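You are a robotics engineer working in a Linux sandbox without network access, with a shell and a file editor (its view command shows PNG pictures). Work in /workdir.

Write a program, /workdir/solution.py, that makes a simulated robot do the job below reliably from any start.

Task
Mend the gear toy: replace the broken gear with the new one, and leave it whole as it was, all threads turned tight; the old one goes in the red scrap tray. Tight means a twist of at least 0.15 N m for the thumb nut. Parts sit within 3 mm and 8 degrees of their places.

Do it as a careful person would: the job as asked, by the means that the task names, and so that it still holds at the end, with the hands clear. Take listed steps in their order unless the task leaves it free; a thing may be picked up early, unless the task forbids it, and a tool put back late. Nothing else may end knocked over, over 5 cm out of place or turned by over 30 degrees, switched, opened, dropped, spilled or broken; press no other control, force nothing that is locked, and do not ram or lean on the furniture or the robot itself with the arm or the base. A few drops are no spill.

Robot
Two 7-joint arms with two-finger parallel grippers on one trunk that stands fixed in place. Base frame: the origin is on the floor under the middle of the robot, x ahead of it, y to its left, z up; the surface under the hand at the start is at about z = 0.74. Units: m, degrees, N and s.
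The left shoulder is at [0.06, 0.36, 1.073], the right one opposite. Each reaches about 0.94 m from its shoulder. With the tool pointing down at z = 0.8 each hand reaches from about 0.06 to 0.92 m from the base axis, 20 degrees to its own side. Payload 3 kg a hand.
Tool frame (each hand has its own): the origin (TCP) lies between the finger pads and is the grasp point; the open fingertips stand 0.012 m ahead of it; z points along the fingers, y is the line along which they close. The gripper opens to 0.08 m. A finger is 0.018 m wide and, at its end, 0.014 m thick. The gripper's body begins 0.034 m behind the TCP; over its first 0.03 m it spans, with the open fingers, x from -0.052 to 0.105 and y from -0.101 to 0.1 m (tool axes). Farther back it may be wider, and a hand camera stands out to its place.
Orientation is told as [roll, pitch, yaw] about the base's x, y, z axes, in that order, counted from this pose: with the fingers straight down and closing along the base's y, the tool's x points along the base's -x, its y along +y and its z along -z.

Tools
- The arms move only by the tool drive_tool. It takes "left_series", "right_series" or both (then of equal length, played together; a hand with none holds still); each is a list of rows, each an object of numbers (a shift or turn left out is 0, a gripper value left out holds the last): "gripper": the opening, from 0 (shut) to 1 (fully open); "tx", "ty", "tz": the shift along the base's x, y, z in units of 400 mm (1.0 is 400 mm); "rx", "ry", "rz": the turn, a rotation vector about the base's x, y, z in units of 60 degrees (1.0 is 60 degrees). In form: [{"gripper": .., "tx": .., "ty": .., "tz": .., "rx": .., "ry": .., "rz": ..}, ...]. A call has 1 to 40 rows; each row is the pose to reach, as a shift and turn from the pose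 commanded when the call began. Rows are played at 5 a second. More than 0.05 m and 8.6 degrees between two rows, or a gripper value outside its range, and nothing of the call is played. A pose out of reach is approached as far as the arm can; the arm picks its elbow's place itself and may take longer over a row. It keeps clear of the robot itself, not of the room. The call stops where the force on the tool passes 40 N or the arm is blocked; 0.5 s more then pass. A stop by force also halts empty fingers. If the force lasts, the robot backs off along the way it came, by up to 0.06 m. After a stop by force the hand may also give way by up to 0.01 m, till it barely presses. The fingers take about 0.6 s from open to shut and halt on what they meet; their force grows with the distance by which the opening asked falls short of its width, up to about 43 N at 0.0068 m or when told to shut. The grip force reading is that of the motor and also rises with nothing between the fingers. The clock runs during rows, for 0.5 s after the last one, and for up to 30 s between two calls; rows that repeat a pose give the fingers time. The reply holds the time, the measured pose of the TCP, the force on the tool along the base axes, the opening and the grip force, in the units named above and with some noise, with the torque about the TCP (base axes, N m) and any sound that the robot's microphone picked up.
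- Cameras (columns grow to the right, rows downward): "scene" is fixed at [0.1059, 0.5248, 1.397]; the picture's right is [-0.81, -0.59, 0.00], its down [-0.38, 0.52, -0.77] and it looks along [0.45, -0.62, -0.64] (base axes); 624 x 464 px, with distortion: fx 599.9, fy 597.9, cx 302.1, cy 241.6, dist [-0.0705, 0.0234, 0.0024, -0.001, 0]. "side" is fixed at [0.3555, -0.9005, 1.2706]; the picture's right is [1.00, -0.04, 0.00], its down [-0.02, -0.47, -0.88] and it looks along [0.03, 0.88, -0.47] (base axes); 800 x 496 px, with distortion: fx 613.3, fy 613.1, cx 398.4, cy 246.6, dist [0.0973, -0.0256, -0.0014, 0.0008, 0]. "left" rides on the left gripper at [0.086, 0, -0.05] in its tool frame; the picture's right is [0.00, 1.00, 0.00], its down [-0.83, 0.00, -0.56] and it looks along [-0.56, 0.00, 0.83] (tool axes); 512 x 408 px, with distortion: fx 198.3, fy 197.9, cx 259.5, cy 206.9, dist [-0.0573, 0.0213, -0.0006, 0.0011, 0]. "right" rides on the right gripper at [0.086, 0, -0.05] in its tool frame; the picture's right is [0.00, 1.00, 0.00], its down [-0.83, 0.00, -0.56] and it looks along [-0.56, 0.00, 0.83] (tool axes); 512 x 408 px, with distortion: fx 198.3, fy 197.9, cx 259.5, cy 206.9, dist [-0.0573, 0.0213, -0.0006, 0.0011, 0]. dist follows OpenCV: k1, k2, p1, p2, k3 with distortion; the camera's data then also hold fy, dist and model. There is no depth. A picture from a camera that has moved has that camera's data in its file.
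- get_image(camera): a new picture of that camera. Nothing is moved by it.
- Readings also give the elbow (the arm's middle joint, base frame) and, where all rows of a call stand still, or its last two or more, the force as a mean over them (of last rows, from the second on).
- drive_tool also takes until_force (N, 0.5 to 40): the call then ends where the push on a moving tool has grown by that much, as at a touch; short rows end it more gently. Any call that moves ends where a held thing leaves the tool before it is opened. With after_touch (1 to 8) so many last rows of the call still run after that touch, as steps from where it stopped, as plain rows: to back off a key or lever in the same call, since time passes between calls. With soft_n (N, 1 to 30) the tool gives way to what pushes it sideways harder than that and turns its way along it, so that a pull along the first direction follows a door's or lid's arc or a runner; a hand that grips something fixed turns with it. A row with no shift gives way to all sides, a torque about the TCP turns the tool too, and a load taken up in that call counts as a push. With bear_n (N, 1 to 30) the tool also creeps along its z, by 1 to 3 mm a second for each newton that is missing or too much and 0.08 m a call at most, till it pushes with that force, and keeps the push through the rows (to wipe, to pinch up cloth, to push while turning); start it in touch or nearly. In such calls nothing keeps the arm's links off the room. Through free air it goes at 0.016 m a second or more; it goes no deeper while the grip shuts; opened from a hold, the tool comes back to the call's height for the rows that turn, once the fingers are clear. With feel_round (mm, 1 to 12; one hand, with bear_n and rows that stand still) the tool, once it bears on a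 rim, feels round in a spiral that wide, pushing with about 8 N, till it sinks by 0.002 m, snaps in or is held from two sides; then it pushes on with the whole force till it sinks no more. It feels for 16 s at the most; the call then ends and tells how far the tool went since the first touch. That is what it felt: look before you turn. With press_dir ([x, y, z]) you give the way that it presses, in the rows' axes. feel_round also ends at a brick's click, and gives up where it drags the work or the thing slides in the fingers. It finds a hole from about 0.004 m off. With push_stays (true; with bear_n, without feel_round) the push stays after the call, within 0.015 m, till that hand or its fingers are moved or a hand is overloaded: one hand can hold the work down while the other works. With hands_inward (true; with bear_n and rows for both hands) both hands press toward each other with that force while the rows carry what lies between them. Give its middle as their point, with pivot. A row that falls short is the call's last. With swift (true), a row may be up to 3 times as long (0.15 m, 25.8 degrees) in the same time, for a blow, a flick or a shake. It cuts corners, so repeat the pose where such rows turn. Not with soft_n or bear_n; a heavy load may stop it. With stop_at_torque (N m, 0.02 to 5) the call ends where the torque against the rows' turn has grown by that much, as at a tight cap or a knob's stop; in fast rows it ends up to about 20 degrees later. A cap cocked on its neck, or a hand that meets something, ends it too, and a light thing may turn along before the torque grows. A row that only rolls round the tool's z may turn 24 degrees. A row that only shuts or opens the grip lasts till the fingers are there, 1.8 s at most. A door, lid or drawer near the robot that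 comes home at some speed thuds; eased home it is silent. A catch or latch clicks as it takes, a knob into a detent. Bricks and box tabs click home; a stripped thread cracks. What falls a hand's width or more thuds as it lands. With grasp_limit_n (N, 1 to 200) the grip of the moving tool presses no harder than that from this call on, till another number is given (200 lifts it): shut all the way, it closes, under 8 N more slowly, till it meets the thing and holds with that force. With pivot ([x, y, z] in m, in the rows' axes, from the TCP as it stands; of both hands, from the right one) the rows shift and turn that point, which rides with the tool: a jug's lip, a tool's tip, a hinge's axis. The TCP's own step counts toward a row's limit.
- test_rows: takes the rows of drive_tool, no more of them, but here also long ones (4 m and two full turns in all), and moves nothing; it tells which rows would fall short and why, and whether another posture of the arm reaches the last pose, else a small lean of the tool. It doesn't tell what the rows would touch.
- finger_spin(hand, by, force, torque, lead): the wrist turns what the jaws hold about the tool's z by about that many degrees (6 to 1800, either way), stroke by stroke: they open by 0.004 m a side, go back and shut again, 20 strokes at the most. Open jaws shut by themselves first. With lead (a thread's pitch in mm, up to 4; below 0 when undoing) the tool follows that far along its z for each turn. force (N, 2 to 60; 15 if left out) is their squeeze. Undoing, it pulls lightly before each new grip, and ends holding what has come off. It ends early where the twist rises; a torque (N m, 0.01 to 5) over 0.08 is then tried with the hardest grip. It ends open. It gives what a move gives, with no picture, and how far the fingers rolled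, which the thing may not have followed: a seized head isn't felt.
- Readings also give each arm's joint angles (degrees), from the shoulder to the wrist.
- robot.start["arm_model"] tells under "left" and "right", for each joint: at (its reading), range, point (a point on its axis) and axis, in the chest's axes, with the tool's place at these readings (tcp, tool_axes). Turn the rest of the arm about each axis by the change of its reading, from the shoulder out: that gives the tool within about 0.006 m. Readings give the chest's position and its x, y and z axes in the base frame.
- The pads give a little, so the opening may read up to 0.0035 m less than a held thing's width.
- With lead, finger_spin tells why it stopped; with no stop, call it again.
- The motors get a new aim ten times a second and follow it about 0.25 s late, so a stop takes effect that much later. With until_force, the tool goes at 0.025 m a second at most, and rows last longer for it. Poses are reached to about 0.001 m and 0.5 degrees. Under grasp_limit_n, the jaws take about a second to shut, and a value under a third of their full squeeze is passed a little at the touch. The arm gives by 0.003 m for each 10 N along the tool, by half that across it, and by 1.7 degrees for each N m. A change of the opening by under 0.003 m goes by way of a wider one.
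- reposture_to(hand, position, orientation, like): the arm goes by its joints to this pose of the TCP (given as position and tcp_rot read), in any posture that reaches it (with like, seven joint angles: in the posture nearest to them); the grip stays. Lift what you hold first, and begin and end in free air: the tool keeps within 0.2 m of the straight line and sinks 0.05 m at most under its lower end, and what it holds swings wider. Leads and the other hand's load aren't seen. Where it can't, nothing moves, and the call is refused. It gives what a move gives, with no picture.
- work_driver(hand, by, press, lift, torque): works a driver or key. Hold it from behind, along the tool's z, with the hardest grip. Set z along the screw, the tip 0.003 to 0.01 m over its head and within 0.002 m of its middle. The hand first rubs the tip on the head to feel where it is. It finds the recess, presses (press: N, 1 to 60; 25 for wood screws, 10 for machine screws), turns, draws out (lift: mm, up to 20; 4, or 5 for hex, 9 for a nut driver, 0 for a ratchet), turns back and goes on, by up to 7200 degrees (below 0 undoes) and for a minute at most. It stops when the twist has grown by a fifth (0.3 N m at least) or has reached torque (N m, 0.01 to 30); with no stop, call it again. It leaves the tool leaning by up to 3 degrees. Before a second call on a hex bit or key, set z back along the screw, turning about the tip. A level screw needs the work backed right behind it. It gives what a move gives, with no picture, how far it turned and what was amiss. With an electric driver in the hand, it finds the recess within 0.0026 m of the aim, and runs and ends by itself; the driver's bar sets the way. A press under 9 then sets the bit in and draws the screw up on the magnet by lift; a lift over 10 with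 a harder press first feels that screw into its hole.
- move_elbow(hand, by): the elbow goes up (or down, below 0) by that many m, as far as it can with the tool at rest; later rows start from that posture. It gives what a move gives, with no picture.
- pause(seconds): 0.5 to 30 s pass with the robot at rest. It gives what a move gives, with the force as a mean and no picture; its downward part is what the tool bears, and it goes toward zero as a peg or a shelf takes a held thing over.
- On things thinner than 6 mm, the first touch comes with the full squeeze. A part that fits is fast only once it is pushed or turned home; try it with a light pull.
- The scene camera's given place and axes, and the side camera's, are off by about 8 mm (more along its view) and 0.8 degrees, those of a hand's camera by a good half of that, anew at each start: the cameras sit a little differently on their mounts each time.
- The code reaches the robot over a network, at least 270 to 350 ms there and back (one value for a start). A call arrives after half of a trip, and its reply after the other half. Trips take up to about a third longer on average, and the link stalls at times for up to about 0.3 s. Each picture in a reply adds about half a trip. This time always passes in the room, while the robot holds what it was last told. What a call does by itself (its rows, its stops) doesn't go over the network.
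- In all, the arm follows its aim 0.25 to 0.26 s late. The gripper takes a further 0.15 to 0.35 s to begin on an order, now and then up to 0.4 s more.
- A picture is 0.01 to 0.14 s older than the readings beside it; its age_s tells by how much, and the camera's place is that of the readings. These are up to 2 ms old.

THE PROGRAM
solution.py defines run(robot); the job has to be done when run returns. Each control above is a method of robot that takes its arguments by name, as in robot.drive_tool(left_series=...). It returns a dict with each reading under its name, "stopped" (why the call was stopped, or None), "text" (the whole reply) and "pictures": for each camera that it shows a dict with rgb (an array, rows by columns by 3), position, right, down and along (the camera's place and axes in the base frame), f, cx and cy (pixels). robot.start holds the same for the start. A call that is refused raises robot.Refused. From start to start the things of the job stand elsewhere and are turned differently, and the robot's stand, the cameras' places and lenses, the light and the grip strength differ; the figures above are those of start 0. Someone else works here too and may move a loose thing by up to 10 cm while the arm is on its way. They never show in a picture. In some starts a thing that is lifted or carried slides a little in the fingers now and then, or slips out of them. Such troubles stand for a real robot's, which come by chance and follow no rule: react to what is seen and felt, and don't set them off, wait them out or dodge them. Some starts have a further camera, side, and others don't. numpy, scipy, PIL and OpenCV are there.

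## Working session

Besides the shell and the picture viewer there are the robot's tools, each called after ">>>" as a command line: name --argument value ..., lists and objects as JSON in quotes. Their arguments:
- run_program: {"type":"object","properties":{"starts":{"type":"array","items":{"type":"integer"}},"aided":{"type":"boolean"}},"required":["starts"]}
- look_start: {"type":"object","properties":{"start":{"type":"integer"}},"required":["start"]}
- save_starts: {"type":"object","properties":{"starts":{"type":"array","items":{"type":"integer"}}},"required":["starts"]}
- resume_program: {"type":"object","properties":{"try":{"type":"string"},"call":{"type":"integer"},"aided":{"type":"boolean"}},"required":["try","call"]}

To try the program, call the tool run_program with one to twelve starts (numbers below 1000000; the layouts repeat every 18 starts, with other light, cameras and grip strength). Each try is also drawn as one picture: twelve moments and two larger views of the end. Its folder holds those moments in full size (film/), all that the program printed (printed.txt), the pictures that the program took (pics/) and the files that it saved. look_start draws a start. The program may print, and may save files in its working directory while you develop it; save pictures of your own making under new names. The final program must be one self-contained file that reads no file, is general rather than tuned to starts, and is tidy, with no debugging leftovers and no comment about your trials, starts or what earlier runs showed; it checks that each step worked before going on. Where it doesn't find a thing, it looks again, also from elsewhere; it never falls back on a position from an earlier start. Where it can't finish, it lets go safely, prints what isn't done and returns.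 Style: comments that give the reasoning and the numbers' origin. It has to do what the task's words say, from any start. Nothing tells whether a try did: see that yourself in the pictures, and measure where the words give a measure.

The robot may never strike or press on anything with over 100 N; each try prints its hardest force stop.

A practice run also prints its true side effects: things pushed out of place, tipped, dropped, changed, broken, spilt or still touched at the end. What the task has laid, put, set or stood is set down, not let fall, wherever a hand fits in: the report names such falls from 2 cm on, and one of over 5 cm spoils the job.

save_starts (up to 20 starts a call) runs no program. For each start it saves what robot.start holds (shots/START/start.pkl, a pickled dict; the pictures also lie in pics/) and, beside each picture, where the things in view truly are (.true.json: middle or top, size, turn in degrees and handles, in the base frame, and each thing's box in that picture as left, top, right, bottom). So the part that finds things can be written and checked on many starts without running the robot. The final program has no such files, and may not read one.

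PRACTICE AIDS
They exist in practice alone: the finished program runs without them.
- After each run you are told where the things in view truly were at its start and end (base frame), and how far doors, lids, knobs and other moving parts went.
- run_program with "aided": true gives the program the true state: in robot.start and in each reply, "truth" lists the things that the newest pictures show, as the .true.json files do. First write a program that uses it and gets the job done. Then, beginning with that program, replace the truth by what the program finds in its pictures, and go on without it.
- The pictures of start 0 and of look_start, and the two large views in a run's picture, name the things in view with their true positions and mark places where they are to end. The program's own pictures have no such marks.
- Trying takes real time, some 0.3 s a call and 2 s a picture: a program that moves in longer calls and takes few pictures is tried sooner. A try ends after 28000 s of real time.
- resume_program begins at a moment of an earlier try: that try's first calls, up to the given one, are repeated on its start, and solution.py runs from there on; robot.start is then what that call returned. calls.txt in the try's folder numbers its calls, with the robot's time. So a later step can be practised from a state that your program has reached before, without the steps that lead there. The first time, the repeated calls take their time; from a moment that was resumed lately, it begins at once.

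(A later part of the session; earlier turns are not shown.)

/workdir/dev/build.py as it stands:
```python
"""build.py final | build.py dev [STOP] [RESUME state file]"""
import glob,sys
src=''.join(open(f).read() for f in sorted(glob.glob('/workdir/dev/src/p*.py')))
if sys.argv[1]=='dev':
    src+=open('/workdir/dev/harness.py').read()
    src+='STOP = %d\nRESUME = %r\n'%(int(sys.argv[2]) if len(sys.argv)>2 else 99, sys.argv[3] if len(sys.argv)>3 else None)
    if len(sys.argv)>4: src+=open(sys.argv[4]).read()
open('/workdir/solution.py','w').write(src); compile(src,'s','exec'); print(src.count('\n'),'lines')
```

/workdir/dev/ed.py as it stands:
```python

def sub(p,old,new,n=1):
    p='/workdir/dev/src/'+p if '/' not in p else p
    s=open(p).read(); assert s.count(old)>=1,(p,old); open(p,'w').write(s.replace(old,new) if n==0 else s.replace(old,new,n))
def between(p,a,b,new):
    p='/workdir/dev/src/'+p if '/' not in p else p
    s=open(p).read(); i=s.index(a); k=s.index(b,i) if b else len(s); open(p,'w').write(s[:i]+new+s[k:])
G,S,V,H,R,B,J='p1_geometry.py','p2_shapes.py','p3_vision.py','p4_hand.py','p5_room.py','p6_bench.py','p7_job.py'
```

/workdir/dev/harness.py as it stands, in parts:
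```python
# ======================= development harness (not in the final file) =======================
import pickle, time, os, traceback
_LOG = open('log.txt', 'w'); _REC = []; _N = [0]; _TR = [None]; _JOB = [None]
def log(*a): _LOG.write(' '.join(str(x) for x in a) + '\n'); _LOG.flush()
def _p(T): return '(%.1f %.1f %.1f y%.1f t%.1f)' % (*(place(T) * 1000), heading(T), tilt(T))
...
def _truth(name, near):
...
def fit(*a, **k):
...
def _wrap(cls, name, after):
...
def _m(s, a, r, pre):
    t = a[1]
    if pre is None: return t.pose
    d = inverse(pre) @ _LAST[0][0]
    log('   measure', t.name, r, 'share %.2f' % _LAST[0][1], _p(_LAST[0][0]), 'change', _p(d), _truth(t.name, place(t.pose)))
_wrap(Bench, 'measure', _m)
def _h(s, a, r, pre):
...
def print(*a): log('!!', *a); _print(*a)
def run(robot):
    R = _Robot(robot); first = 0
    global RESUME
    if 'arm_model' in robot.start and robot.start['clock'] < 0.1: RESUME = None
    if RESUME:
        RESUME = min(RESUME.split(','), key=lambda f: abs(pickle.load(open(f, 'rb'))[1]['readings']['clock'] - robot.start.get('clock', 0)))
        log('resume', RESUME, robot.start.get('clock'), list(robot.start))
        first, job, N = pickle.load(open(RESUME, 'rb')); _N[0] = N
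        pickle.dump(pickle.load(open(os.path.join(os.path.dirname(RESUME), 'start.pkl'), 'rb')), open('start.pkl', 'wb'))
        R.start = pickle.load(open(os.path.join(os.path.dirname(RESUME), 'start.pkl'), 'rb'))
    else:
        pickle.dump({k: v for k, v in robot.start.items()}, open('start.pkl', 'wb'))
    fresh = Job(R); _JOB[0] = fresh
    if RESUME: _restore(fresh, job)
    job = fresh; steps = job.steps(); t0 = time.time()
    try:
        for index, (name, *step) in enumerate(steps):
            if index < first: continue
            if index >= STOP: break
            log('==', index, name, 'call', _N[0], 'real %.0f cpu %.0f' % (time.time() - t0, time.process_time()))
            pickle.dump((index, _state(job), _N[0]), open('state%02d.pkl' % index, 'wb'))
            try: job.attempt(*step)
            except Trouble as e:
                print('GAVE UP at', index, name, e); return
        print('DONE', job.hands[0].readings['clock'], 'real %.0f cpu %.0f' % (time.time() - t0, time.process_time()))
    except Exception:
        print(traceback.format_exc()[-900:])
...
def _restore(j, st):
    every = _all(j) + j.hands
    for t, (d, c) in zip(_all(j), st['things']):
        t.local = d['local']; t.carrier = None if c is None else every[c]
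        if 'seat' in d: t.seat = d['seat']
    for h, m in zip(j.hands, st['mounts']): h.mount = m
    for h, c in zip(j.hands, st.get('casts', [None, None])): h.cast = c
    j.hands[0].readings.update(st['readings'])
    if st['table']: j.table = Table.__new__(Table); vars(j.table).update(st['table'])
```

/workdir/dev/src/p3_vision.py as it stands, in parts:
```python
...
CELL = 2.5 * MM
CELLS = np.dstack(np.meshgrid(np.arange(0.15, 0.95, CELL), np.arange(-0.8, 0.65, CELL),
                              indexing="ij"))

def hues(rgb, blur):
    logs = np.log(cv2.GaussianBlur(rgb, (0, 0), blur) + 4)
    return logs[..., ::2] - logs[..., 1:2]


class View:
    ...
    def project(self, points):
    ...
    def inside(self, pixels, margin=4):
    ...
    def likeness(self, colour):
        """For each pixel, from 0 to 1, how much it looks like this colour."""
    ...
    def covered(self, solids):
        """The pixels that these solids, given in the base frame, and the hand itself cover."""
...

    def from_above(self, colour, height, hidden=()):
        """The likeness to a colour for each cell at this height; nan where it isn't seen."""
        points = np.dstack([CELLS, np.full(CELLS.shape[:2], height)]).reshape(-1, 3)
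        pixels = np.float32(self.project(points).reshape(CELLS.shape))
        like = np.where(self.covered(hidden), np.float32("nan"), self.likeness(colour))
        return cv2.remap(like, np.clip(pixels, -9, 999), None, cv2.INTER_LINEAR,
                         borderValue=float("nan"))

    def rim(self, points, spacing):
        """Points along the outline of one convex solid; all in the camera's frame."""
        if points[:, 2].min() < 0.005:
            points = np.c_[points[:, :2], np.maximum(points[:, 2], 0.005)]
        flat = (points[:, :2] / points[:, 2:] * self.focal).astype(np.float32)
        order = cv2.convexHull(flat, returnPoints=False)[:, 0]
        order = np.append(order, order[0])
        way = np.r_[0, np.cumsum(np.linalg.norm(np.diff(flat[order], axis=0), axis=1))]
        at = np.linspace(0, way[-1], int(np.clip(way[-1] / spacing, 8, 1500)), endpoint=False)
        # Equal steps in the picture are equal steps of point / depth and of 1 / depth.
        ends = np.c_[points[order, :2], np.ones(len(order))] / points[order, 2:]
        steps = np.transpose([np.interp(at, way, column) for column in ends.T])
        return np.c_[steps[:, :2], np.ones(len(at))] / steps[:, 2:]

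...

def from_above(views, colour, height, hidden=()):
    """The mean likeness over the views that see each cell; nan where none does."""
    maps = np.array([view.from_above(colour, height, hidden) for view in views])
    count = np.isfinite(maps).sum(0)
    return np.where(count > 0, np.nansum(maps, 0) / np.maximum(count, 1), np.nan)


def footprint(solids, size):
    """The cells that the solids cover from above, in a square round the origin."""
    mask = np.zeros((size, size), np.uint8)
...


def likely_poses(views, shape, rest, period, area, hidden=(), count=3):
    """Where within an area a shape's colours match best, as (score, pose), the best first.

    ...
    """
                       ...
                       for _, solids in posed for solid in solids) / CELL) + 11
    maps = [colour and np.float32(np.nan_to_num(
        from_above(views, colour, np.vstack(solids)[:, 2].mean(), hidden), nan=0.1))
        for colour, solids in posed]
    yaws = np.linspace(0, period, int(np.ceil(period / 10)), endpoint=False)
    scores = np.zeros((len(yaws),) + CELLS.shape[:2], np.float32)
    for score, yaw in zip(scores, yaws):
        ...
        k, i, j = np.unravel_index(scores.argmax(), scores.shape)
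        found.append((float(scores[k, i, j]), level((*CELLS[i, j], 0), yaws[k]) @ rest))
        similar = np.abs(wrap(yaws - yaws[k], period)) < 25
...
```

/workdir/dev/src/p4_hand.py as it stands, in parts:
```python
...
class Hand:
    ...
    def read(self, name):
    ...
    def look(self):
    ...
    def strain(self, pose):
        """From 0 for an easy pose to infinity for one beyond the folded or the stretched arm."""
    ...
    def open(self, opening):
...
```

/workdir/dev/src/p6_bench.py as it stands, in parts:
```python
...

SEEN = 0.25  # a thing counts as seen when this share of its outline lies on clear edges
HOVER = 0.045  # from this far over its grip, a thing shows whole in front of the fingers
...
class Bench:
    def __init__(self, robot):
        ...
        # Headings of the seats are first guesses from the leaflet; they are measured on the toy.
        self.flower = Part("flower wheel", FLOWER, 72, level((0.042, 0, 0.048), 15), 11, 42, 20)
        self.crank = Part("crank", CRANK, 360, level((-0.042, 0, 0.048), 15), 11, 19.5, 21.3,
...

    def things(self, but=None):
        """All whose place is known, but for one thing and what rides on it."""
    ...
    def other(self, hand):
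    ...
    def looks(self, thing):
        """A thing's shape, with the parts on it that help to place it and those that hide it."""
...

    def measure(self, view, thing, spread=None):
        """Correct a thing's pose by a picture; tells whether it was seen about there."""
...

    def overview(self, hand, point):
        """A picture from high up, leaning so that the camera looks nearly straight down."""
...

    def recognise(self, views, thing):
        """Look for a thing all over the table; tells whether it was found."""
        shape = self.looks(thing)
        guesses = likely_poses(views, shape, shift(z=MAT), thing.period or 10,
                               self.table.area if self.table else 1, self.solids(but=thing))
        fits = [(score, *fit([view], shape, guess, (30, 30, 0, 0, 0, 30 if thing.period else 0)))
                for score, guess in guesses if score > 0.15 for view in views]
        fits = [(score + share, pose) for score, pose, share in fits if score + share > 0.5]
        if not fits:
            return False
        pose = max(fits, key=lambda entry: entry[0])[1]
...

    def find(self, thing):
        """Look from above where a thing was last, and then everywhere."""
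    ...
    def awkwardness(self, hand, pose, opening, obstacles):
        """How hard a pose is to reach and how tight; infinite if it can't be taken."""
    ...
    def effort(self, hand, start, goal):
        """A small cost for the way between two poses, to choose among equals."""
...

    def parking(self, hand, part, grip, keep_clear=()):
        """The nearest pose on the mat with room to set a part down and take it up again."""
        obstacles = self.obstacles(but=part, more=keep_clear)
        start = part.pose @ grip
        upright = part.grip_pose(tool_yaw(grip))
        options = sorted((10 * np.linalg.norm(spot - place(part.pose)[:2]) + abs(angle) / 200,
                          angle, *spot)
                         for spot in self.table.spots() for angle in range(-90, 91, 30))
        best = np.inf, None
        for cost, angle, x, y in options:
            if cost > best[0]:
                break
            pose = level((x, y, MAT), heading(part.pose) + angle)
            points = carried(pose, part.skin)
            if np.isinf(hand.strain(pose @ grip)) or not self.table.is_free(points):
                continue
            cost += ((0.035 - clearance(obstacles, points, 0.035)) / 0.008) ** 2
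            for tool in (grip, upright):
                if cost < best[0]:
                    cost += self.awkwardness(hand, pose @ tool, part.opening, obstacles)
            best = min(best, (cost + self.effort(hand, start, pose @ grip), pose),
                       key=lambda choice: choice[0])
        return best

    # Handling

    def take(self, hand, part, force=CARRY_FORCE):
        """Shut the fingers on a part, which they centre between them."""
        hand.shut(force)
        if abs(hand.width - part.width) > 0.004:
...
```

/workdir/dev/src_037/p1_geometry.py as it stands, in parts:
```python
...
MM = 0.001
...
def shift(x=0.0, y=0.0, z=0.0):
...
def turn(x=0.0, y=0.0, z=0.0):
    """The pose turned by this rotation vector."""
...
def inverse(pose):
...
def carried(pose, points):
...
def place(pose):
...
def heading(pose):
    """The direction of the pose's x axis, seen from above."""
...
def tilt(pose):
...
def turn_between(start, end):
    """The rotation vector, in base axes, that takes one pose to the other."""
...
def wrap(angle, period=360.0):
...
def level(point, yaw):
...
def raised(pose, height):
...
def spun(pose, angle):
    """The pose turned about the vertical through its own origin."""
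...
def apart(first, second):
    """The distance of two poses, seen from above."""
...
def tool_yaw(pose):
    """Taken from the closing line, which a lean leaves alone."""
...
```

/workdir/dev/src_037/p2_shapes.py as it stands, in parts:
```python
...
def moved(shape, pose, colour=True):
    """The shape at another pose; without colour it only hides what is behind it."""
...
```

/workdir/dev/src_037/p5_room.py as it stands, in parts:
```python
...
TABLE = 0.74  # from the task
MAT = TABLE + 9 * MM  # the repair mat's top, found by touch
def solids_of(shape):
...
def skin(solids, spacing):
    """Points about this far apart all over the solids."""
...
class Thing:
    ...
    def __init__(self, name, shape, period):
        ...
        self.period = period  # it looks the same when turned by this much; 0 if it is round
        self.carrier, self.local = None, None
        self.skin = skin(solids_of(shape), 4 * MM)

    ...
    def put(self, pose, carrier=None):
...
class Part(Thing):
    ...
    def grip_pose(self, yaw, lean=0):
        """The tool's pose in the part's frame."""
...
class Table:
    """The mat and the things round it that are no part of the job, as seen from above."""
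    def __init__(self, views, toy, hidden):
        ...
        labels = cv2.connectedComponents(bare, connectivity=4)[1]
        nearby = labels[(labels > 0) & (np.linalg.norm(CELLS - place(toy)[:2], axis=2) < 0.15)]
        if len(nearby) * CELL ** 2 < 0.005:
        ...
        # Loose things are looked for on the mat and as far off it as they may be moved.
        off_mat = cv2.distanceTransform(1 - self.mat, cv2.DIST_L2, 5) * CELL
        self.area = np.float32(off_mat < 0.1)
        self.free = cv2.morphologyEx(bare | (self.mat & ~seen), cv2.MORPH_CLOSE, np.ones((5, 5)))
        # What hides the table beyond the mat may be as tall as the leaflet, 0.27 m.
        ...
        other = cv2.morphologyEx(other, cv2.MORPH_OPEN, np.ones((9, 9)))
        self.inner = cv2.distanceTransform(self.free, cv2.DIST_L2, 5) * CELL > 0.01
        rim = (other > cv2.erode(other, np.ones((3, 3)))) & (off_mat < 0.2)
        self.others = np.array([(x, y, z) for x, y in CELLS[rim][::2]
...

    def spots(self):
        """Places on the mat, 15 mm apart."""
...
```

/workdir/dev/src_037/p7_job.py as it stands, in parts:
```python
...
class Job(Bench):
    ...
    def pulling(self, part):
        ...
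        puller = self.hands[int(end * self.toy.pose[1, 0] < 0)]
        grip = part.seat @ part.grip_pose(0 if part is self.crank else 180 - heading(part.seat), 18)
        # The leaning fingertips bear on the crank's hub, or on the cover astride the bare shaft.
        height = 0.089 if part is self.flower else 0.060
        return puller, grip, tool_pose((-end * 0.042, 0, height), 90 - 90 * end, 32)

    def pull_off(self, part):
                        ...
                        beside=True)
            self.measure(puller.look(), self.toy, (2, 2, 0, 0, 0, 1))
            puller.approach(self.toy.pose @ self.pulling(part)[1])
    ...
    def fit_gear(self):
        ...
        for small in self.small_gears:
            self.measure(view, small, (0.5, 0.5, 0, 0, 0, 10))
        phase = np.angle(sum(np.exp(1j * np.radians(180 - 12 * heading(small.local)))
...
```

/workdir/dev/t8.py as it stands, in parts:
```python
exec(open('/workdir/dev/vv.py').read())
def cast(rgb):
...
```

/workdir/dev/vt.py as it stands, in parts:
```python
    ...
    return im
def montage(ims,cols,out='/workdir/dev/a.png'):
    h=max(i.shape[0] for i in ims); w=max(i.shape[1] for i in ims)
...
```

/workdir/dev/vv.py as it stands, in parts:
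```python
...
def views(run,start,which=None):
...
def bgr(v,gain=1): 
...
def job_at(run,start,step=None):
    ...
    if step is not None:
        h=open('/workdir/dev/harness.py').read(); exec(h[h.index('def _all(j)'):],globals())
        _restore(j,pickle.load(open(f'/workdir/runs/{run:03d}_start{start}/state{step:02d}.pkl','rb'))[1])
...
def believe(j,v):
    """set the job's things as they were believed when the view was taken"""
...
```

```bash
cd /workdir; cat > dev/e1.py <<'E'
exec(open('dev/ed.py').read())
between(V,'    def from_above(self, colour','    def rim(self','''    def from_above(self, colour, height, hidden, cells):
        """The likeness to a colour for each cell at this height; nan where it isn't seen."""
        points = np.dstack([cells, np.full(cells.shape[:2], height)]).reshape(-1, 3)
        pixels = np.float32(self.project(points).reshape(cells.shape))
        like = np.where(self.covered(hidden), np.float32("nan"), self.likeness(colour))
        return cv2.remap(like, np.clip(pixels, -9, 999), None, cv2.INTER_LINEAR,
                         borderValue=float("nan"))

''')
between(V,'def from_above(views','def footprint','''def settle(view, shape, pose, spread):
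    """Fit until the pose stays, and give (share, pose); a fit that wanders on has found nothing."""
    for _ in range(4):
        last = pose
        pose, share = fit([view], shape, last, spread)
        if np.linalg.norm(place(pose) - place(last)) < 2.5 * MM and (
                np.linalg.norm(turn_between(last, pose)) < 4):
            return share, pose
    return 0.0, pose


def from_above(views, colour, height, hidden, cells=CELLS):
    """The mean likeness over the views that see each cell; nan where none does."""
    maps = np.array([view.from_above(colour, height, hidden, cells) for view in views])
    count = np.isfinite(maps).sum(0)
    return np.where(count > 0, np.nansum(maps, 0) / np.maximum(count, 1), np.nan)


''')
sub(V,'period, area, hidden=(), count=3):','period, area, hidden, count=3):')
sub(V,'''    maps = [colour and np.float32(np.nan_to_num(
        from_above(views, colour, np.vstack(solids)[:, 2].mean(), hidden), nan=0.1))
''','''    window = tuple(slice(max(at.min() - size // 2, 0), at.max() + size // 2)
                   for at in np.nonzero(area))
    cells, area = CELLS[window], area[window]
    maps = [colour and np.float32(np.nan_to_num(
        from_above(views, colour, np.vstack(solids)[:, 2].mean(), hidden, cells), nan=0.1))
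''')
sub(V,'scores = np.zeros((len(yaws),) + CELLS.shape[:2], np.float32)','scores = np.zeros((len(yaws), *area.shape), np.float32)')
sub(V,'level((*CELLS[i, j], 0)','level((*cells[i, j], 0)')
sub(V,'''def hues(rgb, blur):''','''def cells_near(pose, radius):
    return np.linalg.norm(CELLS - place(pose)[:2], axis=2) < radius


def cells_of(points):
    """The indices of the cells under these points."""
    indices = np.round((points[..., :2] - CELLS[0, 0]) / CELL).astype(int)
    return tuple(np.moveaxis(np.clip(indices, 0, np.array(CELLS.shape[:2]) - 1), -1, 0))


def distances_to(mask):
    return cv2.distanceTransform(np.uint8(mask == 0), cv2.DIST_L2, 5) * CELL


def hues(rgb, blur):''')
sub(R,"(np.linalg.norm(CELLS - place(toy)[:2], axis=2) < 0.15)]","cells_near(toy, 0.15)]")
sub(R,"off_mat = cv2.distanceTransform(1 - self.mat, cv2.DIST_L2, 5) * CELL","off_mat = distances_to(self.mat)")
sub(R,"self.area = np.float32(off_mat < 0.1)","self.area = off_mat < 0.1")
sub(R,"self.free = cv2.morphologyEx(bare | (self.mat & ~seen), cv2.MORPH_CLOSE, np.ones((5, 5)))",
"""# Parts are set down 10 mm or more from the mat's edge and from whatever else is on it.
        free = cv2.morphologyEx(bare | (self.mat & ~seen), cv2.MORPH_CLOSE, np.ones((5, 5)))
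        self.free = distances_to(1 - free) > 0.01""")
sub(R,"        self.inner = cv2.distanceTransform(self.free, cv2.DIST_L2, 5) * CELL > 0.01\n","")
between(R,'    def spots(self)',None,'''    def room(self, obstacles):
        """For each cell, how far it is from the obstacles; below 0 where the mat isn't free."""
        taken = np.zeros(CELLS.shape[:2], bool)
        taken[cells_of(obstacles)] = True
        return np.where(self.free, distances_to(taken), -1)

    def rule_out(self, pose):
        self.free &= ~cells_near(pose, 0.02)


''')
between(B,'    def parking(self','    # Handling','''    def parking(self, hand, part, grip, keep_clear=()):
        """The nearest pose on the mat with room to set a part down and take it up again."""
        obstacles = self.obstacles(but=part, more=keep_clear)
        room = self.table.room(obstacles.data[obstacles.data[:, 2] < MAT + 0.07])
        spots = CELLS[::5, ::5][room[::5, ::5] > 0.015]
        outline = part.skin[np.unique(np.round(part.skin[:, :2] / 0.006), axis=0, return_index=True)[1]]
        options = []
        for angle in range(-90, 91, 15):
            yaw = heading(part.pose) + angle
            gaps = room[cells_of(spots[:, None] + carried(turn(z=yaw), outline)[:, :2])].min(1)
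            costs = (10 * np.linalg.norm(spots - place(part.pose)[:2], axis=1) + abs(angle) / 200
                     + (np.maximum(0.035 - gaps, 0) / 0.008) ** 2)
            options += [(cost, yaw, *spot) for cost, spot in zip(costs[gaps > 0.008],
                                                                 spots[gaps > 0.008])]
        best = np.inf, None
        for cost, yaw, x, y in sorted(options):
            if cost > best[0]:
                break
            pose = level((x, y, MAT), yaw)
            cost += self.effort(hand, part.pose @ grip, pose @ grip)
            for tool in (grip, part.grip_pose(tool_yaw(grip))):
                if cost + hand.strain(pose @ tool) >= best[0]:
                    break
                cost += self.awkwardness(hand, pose @ tool, part.opening, obstacles)
            else:
                best = min(best, (cost, pose), key=lambda choice: choice[0])
        return best

''')
between(B,'    def measure(self','    def overview(self','''    def sightings(self, views, thing, area):
        """Poses within an area where a thing's colours and outline show, as (score, share, pose)."""
        shape = self.looks(thing)
        hidden = [solid for other in self.things(but=thing) if other is not self.tray
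                  for solid in solids_of(moved(other.shape, other.pose))]
        found = []
        for score, guess in likely_poses(views, shape, shift(z=MAT), thing.period or 10, area, hidden):
            if thing.local is not None:
                # Of the headings that look alike, the one nearest to the last is taken.
                change = heading(guess) - heading(thing.pose)
                guess = spun(guess, wrap(change, 180 if thing is self.toy else thing.period or 1) - change)
            if score > 0.15:
                found += [(score, *settle(view, shape, guess, thing.sliding)) for view in views]
        return found

    def measure(self, view, thing):
        """Correct a thing's pose by a picture from nearby; tells whether it was seen."""
        shape = self.looks(thing)
        fits = [settle(view, shape, thing.pose, thing.sliding)]
        if fits[0][0] < SURE or apart(fits[0][1], thing.pose) > 4 * MM:
            fits += [sighting[1:] for sighting in
                     self.sightings([view], thing, cells_near(thing.pose, 0.11))]
        share, pose = max(fits, key=lambda fitted: fitted[0])
        if share < SURE and thing is not self.toy:
            # It may lie askew, over the mat's edge say, or lower down on the table.
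            askew = max((settle(view, shape, start, thing.tilting) for _, start in fits),
                        key=lambda fitted: fitted[0])
            if askew[0] > share + 0.15:
                share, pose = askew
        if share >= SEEN:
            thing.put(pose, thing.carrier)
        return share >= SEEN

    def refine(self, view, thing, spread):
        """Correct by a picture the pose of a thing that can only have moved a little."""
        share, pose = settle(view, self.looks(thing), thing.pose, spread)
        if share >= SEEN:
            thing.put(pose, thing.carrier)
        return share >= SEEN

''')
between(B,'    def recognise(self','    def find(self','''    def recognise(self, views, thing):
        """Look for a thing all over the table; tells whether it was found."""
        area = self.table.area if self.table else np.ones(CELLS.shape[:2], bool)
        found = [(score + share, pose) for score, share, pose in self.sightings(views, thing, area)
                 if score + share > 0.5]
        if found:
            thing.put(max(found, key=lambda entry: entry[0])[1])
        return bool(found)

''')
sub(B,"SEEN = 0.25  # a thing counts as seen when this share of its outline lies on clear edges",
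"""# With this share of its outline on clear edges a thing counts as seen, and as surely seen.
SEEN, SURE = 0.25, 0.5""")
sub(R,"""        self.carrier, self.local = None, None
""","""        # How far a fit may move it, in mm and degrees: on a level surface, and freely.
        self.sliding = (30, 30, 0, 0, 0, 30 if period else 0)
        self.tilting = (30, 30, 10, 20, 20, 30 if period else 0)
        self.carrier, self.local = None, None
""")
sub(J,"self.measure(puller.look(), self.toy, (2, 2, 0, 0, 0, 1))","self.refine(puller.look(), self.toy, (2, 2, 0, 0, 0, 1))")
sub(J,"self.measure(view, small, (0.5, 0.5, 0, 0, 0, 10))","self.refine(view, small, (0.5, 0.5, 0, 0, 0, 10))")
sub(B,"15), 11, 42, 20)","15), 11, 39.5, 20)")
sub(J,"""        grip = part.seat @ part.grip_pose(0 if part is self.crank else 180 - heading(part.seat), 18)
""","""        grip = part.seat @ part.grip_pose(0 if part is self.crank else 180 - heading(part.seat), 18)
        if part is self.flower:
            grip = raised(grip, 2.5 * MM)  # the leaning pads' corners have to clear the petals
""")
sub('dev/harness.py',"""    d = inverse(pre) @ _LAST[0][0]
    log('   measure', t.name, r, 'share %.2f' % _LAST[0][1], _p(_LAST[0][0]), 'change', _p(d), _truth(t.name, place(t.pose)))
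_wrap(Bench, 'measure', _m)""","""    d = inverse(pre) @ t.pose
    log('   measure', t.name, r, ' '.join('%.2f' % x for x in _SH), _p(t.pose), 'change', _p(d), _truth(t.name, place(t.pose)))
_SH = []; _settle = settle
def settle(*a):
    r = _settle(*a); _SH.append(r[0]); return r
_wrap(Bench, 'measure', _m); _wrap(Bench, 'refine', _m)""")
sub('dev/harness.py',"    if pre is None: return t.pose\n","    if pre is None: _SH.clear(); return t.pose\n")
sub('dev/harness.py',"'real %.0f cpu %.0f' % (time.time() - t0, time.process_time()))\n    except","'real %.0f cpu %.0f mem %d' % (time.time() - t0, time.process_time(), resource.getrusage(0).ru_maxrss / 1000))\n    except")
sub('dev/harness.py',"import pickle, time,","import resource, pickle, time,")
sub('dev/harness.py',"    if st['table']: j.table = Table.__new__(Table); vars(j.table).update(st['table'])","    if st['table']:\n        j.table = Table.__new__(Table); vars(j.table).update(st['table'])\n        if 'inner' in st['table']: j.table.free = st['table']['inner']; j.table.area = j.table.area > 0")
E
python3 dev/e1.py; cat > dev/t9.py <<'E'
exec(open('/workdir/dev/vv.py').read())
rng=np.random.default_rng(0)
import collections
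for s in (15,11):
  for step,part in ((1,'flower'),(5,'cover')):
    j=job_at(37,s,step); p=getattr(j,part)
    for h in j.hands:
      for y in (0,180):
        g=p.grip_pose(y)
        if np.isfinite(h.strain(p.pose@g)):
            t=time.time(); c,pose=j.parking(h,p,g); print(s,part,h.side,y,'%.1f'%c,pose is not None and (np.round(place(pose),3),round(heading(pose))),'%.1fs'%(time.time()-t))
res=collections.defaultdict(list)
for run,s,rg in ((37,15,range(8,28)),(38,15,range(0,25))):
    vs=views(run,s); j=job_at(37,s,1)
    for i in rg:
        if i>=len(vs): break
        v=vs[i]
        believe(j,v)
        for t in j.things():
            if t.carrier is not None and t.carrier is not j.tray: continue
            px=v.project(place(t.pose))
            d=np.linalg.norm(place(v.tool)-place(t.pose))
            if not v.inside(px)[0] or d>0.13: continue
            sh,ref=settle(v,j.looks(t),t.pose,t.sliding)
            if sh<0.25: continue
            for k in range(4):
                a=rng.uniform(0,6.3); r=rng.uniform(3,60)*MM
                t.put(spun(shift(r*np.cos(a),r*np.sin(a))@ref,rng.normal()*5),t.carrier)
                t0=time.time(); ok=j.measure(v,t); p=t.pose; res[t.name,'time'].append(time.time()-t0)
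                kind='unseen' if not ok else 'good' if apart(p,ref)<1.0*MM else 'near' if apart(p,ref)<3*MM else 'bad'
                res[t.name,kind].append(0)
                if kind!='good': print(v.name,t.name,kind,np.round(place(inverse(ref)@p)/MM,1),round(heading(inverse(ref)@p),1),round(tilt(p)),'ref %.2f'%sh)
            t.put(ref,t.carrier)
for k in sorted(res): print(k,len(res[k]),np.round(np.max(res[k]),1))
E
time python3 dev/t9.py
```

```text
15 flower left 0 1.7 (array([ 0.288, -0.238,  0.749]), -60) 0.3s
15 flower right 180 1.3 (array([ 0.5  , -0.125,  0.749]), -75) 0.1s
15 cover left 0 3.7 (array([0.338, 0.15 , 0.749]), -74) 0.3s
15 cover right 180 2.9 (array([0.338, 0.15 , 0.749]), -74) 0.2s
11 flower left 0 2.5 (array([ 0.313, -0.088,  0.749]), -68) 0.8s
11 flower left 180 2.9 (array([ 0.313, -0.05 ,  0.749]), -53) 0.5s
11 flower right 0 1.6 (array([ 0.513, -0.338,  0.749]), -68) 0.2s
11 flower right 180 1.3 (array([ 0.488, -0.288,  0.749]), -68) 0.1s
11 cover left 0 4.0 (array([0.388, 0.075, 0.749]), -38) 0.2s
11 cover right 180 3.9 (array([0.388, 0.075, 0.749]), -38) 0.2s
37/15/21l thumb nut bad [ 6.3 -5.8  9.4] 1.0 16 ref 0.47
37/15/21l thumb nut bad [ 6.3 -5.9  9.3] 3.1 16 ref 0.47
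37/15/21l thumb nut bad [ 6.4 -5.7  9.3] 2.1 17 ref 0.47
37/15/21l thumb nut bad [ 6.3 -5.9  9.3] -4.2 16 ref 0.47
37/15/26r scrap tray bad [-10.1   9.5   0. ] -89.7 0 ref 0.72
37/15/26r scrap tray unseen [48.4 -5.2  0. ] 4.9 0 ref 0.72
37/15/27r broken gear bad [-3.5 -0.1 -4. ] -0.3 0 ref 0.39
37/15/27r broken gear bad [-3.5 -0.1 -4. ] -0.3 0 ref 0.39
37/15/27r broken gear bad [-3.5 -0.1 -4. ] -0.3 0 ref 0.39
37/15/27r broken gear bad [-3.5 -0.1 -4. ] -0.3 0 ref 0.39
38/15/1r scrap tray bad [-9.9 10.   0. ] -90.0 0 ref 0.75
38/15/1r scrap tray bad [-12.6  10.4  20.6] 89.8 9 ref 0.75
38/15/1r scrap tray bad [-9.9 10.  -0. ] 90.0 0 ref 0.75
38/15/2r broken gear bad [-3.6 -0.  -4. ] -0.2 0 ref 0.39
38/15/2r broken gear bad [-3.6 -0.  -4. ] -0.2 0 ref 0.39
38/15/2r broken gear bad [-3.6 -0.  -4. ] -0.2 0 ref 0.39
38/15/2r broken gear bad [-3.6 -0.  -4. ] -0.2 0 ref 0.39
('broken gear', 'bad') 8 0
('broken gear', 'time') 8 0.3
('cover', 'good') 8 0
('cover', 'time') 8 0.3
('crank', 'good') 8 0
('crank', 'time') 8 0.3
('flower wheel', 'good') 12 0
('flower wheel', 'time') 12 0.3
('new gear', 'good') 4 0
('new gear', 'time') 4 0.1
('scrap tray', 'bad') 4 0
('scrap tray', 'good') 11 0
('scrap tray', 'time') 16 0.7
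('scrap tray', 'unseen') 1 0
('thumb nut', 'bad') 4 0
('thumb nut', 'good') 12 0
('thumb nut', 'time') 16 0.2
('toy', 'good') 44 0
('toy', 'time') 44 1.3
real	0m54.294s
user	0m53.679s
sys	0m0.644s
```

```bash
cd /workdir; sed -n '/def overlay/,$p' dev/vt.py | head -60; grep -n "def pp\|def pm\|def shapefit" -A12 dev/vt.py | head -5; cat > dev/t8.py <<'E'
exec(open('/workdir/dev/vv.py').read())
ims=[]
def crop(v,t,shape=None,r=70,z=3):
    c=v.project(place(t.pose))[0]
    big=cv2.resize(bgr(v,1.8),None,fx=z,fy=z,interpolation=cv2.INTER_CUBIC)
    for col,pts,px,n in v.outline(shape or t.shape,t.pose,spacing=4):
        for p in px: cv2.circle(big,tuple(np.round((p+0.5)*z-0.5).astype(int)),1,(0,255,255),-1)
    x,y=np.clip(c,r,[512-r,408-r]).astype(int)
    return cv2.resize(big[(y-r)*z:(y+r)*z,(x-r)*z:(x+r)*z],(420,420),interpolation=cv2.INTER_AREA)
for run,s,i,name,r in ((37,15,21,'n0',50),(37,15,19,'n1',50),(37,15,26,'tray',140),(37,15,27,'tray',150),(37,15,24,'cover',200),(37,11,25,'tray',140)):
    v=views(run,s,[i])[i]; j=believe(job_at(37,s,1),v)
    t={'tray':j.tray,'cover':j.cover}.get(name) or min(j.nuts,key=lambda n:apart(n.pose,v.tool))
    t.put(settle(v,t.shape,t.pose,t.sliding)[1])
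    ims.append(crop(v,t,r=r))
cv2.imwrite('dev/a.png',np.vstack([np.hstack(ims[:3]),np.hstack(ims[3:])]))
E
python3 dev/t8.py
```

```text
def overlay(v,items,box=None,k=4,gain=1.0,pad=14):
    E=[e for sh,T in items for e in v.outline(sh,T)]
    if box is None:
        P=np.vstack([e[2] for e in E]); box=np.r_[np.maximum(P.min(0)-pad,0),P.max(0)+pad].astype(int)
    im=np.clip(v.rgb[box[1]:box[3],box[0]:box[2],::-1]*gain,0,255).astype(np.uint8)
    if k>50: k=k/max(im.shape[:2])
    im=cv2.resize(im,None,fx=k,fy=k,interpolation=cv2.INTER_CUBIC)
    for c,_,px,n in E:
        for p in (px-box[:2]+0.5)*k-0.5: cv2.circle(im,tuple(np.round(p*8).astype(int)),7,(255,255,0),-1,cv2.LINE_AA,3)
    cv2.putText(im,getattr(v,'name',''),(4,14),0,0.5,(0,255,255),1)
    return im
def montage(ims,cols,out='/workdir/dev/a.png'):
    h=max(i.shape[0] for i in ims); w=max(i.shape[1] for i in ims)
    ims=[np.pad(i,((0,h-i.shape[0]),(0,w-i.shape[1]),(0,0))) for i in ims]
    while len(ims)%cols: ims.append(np.zeros_like(ims[0]))
    cv2.imwrite(out,np.vstack([np.hstack(ims[i:i+cols]) for i in range(0,len(ims),cols)]))
def pp(T): return '%s yaw %.2f tilt %.1f'%(np.round(place(T)*1000,2),heading(T),tilt(T))
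def pm(M):
    k=inverse(NOMINAL_MOUNT)@M; return np.round(np.r_[place(k)/MM,turn_between(np.eye(4),k)],2)
from scipy.spatial import cKDTree
def shapefit(build,th,items,mounts=(),iters=(4,3,2,2),verbose=True):
    """th: dict name->(value,sigma). items: [ [views,pose,spread,extra(th)->shape or None] ]; mounts: list of lists of views sharing a free mount"""
    names=list(th); x0=[th[n][0] for n in names]; sg=[th[n][1] for n in names]
    for it in items: x0+=[0]*6; sg+=list(it[2])
    for m in mounts: x0+=list(pm(m[0].mount)); sg+=[10,10,10,2,2,2]
    x0=np.array(x0,float); sg=np.array(sg,float); x=x0.copy(); free=np.flatnonzero(sg); n=len(names); nm=n+6*len(items)
    def setup(x):
        for k,m in enumerate(mounts):
            for v in m: v.mount=nudged(NOMINAL_MOUNT,x[nm+6*k:nm+6*k+6])
        P=dict(zip(names,x)); return [((it[3] if len(it)>3 else build)(P),nudged(it[1],x[n+6*k:n+6*k+6])) for k,it in enumerate(items)]
    for reach in iters:
        S=setup(x); M=[]
        for k,(it,(sh,T)) in enumerate(zip(items,S)):
            for v in it[0]:
                for c,_,px,nn in v.outline(sh,T):
                    o,cl=v.edge_offsets(c,px,nn,reach); M.append((k,v,c,px+o[:,None]*nn,np.clip((cl-.1)/.25,0,1),px))
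        def res(x,only=None):
            S=setup(x); out=[]; cache={}
            for j,(k,v,c,seen,cl,px) in enumerate(M):
                if only is not None and not only(k,v): out.append(base[j]); continue
                if (k,id(v)) not in cache: cache[k,id(v)]=v.outline(*S[k],spacing=0.5)
                E=[e for e in cache[k,id(v)] if e[0]==c]; P=np.vstack([e[2] for e in E]); N=np.vstack([e[3] for e in E])
                i=cKDTree(P).query(px)[1]; out.append(((P[i]-seen)*N[i]).sum(1))
            return out
        base=res(x); r=np.concatenate(base); w0=np.concatenate([m[4] for m in M]); Jm=[]
        for i in free:
            d=np.zeros(len(x)); h=min(0.2,sg[i]/5); d[i]=h
            only=None if i<n else (lambda k,v:k==(i-n)//6) if i<nm else (lambda k,v:v in mounts[(i-nm)//6])
            Jm.append(np.clip((np.concatenate(res(x+d,only))-r)/h,-6,6))
        Jm=np.array(Jm).T; s=np.zeros(len(free))
        for wd in(.6,.4,.3,.25,.25):
            w=w0/(1+((r+Jm@s)/(wd*reach))**2)**2; A=(Jm.T*w)@Jm+np.diag(sg[free]**-2.); s=-np.linalg.solve(A,(Jm.T*w)@r+(x-x0)[free]/sg[free]**2)
        x[free]+=s
    e=r+Jm@s; sd=np.zeros(len(x)); sd[free]=np.sqrt(np.diag(np.linalg.inv(A))); S=setup(x)
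    if verbose:
        print('rms %.3f inl %.2f'%(np.sqrt((w*e*e).sum()/w.sum()),np.mean(w0*(abs(e)<1))),' '.join('%s=%.2f(%.2f)'%(k,x[i],sd[i]) for i,k in enumerate(names)))
        for sh,T in S: print('  ',pp(T))
        for m in mounts: print('  mount',pm(m[0].mount))
    return S
32:def pp(T): return '%s yaw %.2f tilt %.1f'%(np.round(place(T)*1000,2),heading(T),tilt(T))
33:def pm(M):
34-    k=inverse(NOMINAL_MOUNT)@M; return np.round(np.r_[place(k)/MM,turn_between(np.eye(4),k)],2)
35-from scipy.spatial import cKDTree
36:def shapefit(build,th,items,mounts=(),iters=(4,3,2,2),verbose=True):
```

View /workdir/dev/a.png

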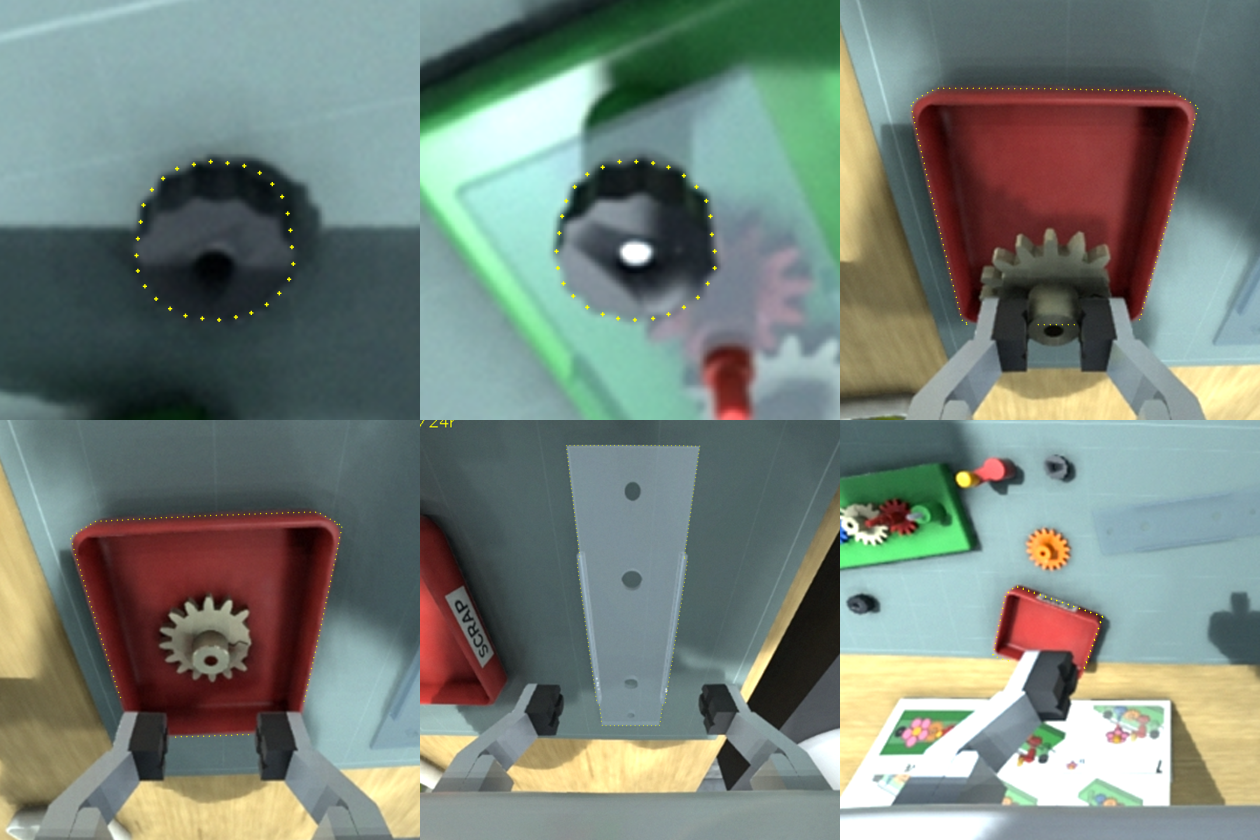

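```bash
cd /workdir; cat > dev/e1.py <<'E'
exec(open('dev/ed.py').read())
sub(B,"""            askew = max((settle(view, shape, start, thing.tilting) for _, start in fits),
                        key=lambda fitted: fitted[0])
            if askew[0] > share + 0.15:
                share, pose = askew
""","""            askew = [settle(view, shape, start, thing.tilting) for _, start in fits]
            askew = [(better, other) for better, other in askew if better > share + 0.15
                     and TABLE - 3 * MM < carried(other, thing.skin)[:, 2].min() < MAT + 2 * MM]
            share, pose = max(askew + [(share, pose)], key=lambda fitted: fitted[0])
""")
E
python3 dev/e1.py; python3 dev/build.py dev 99
```

```text
1661 lines
```

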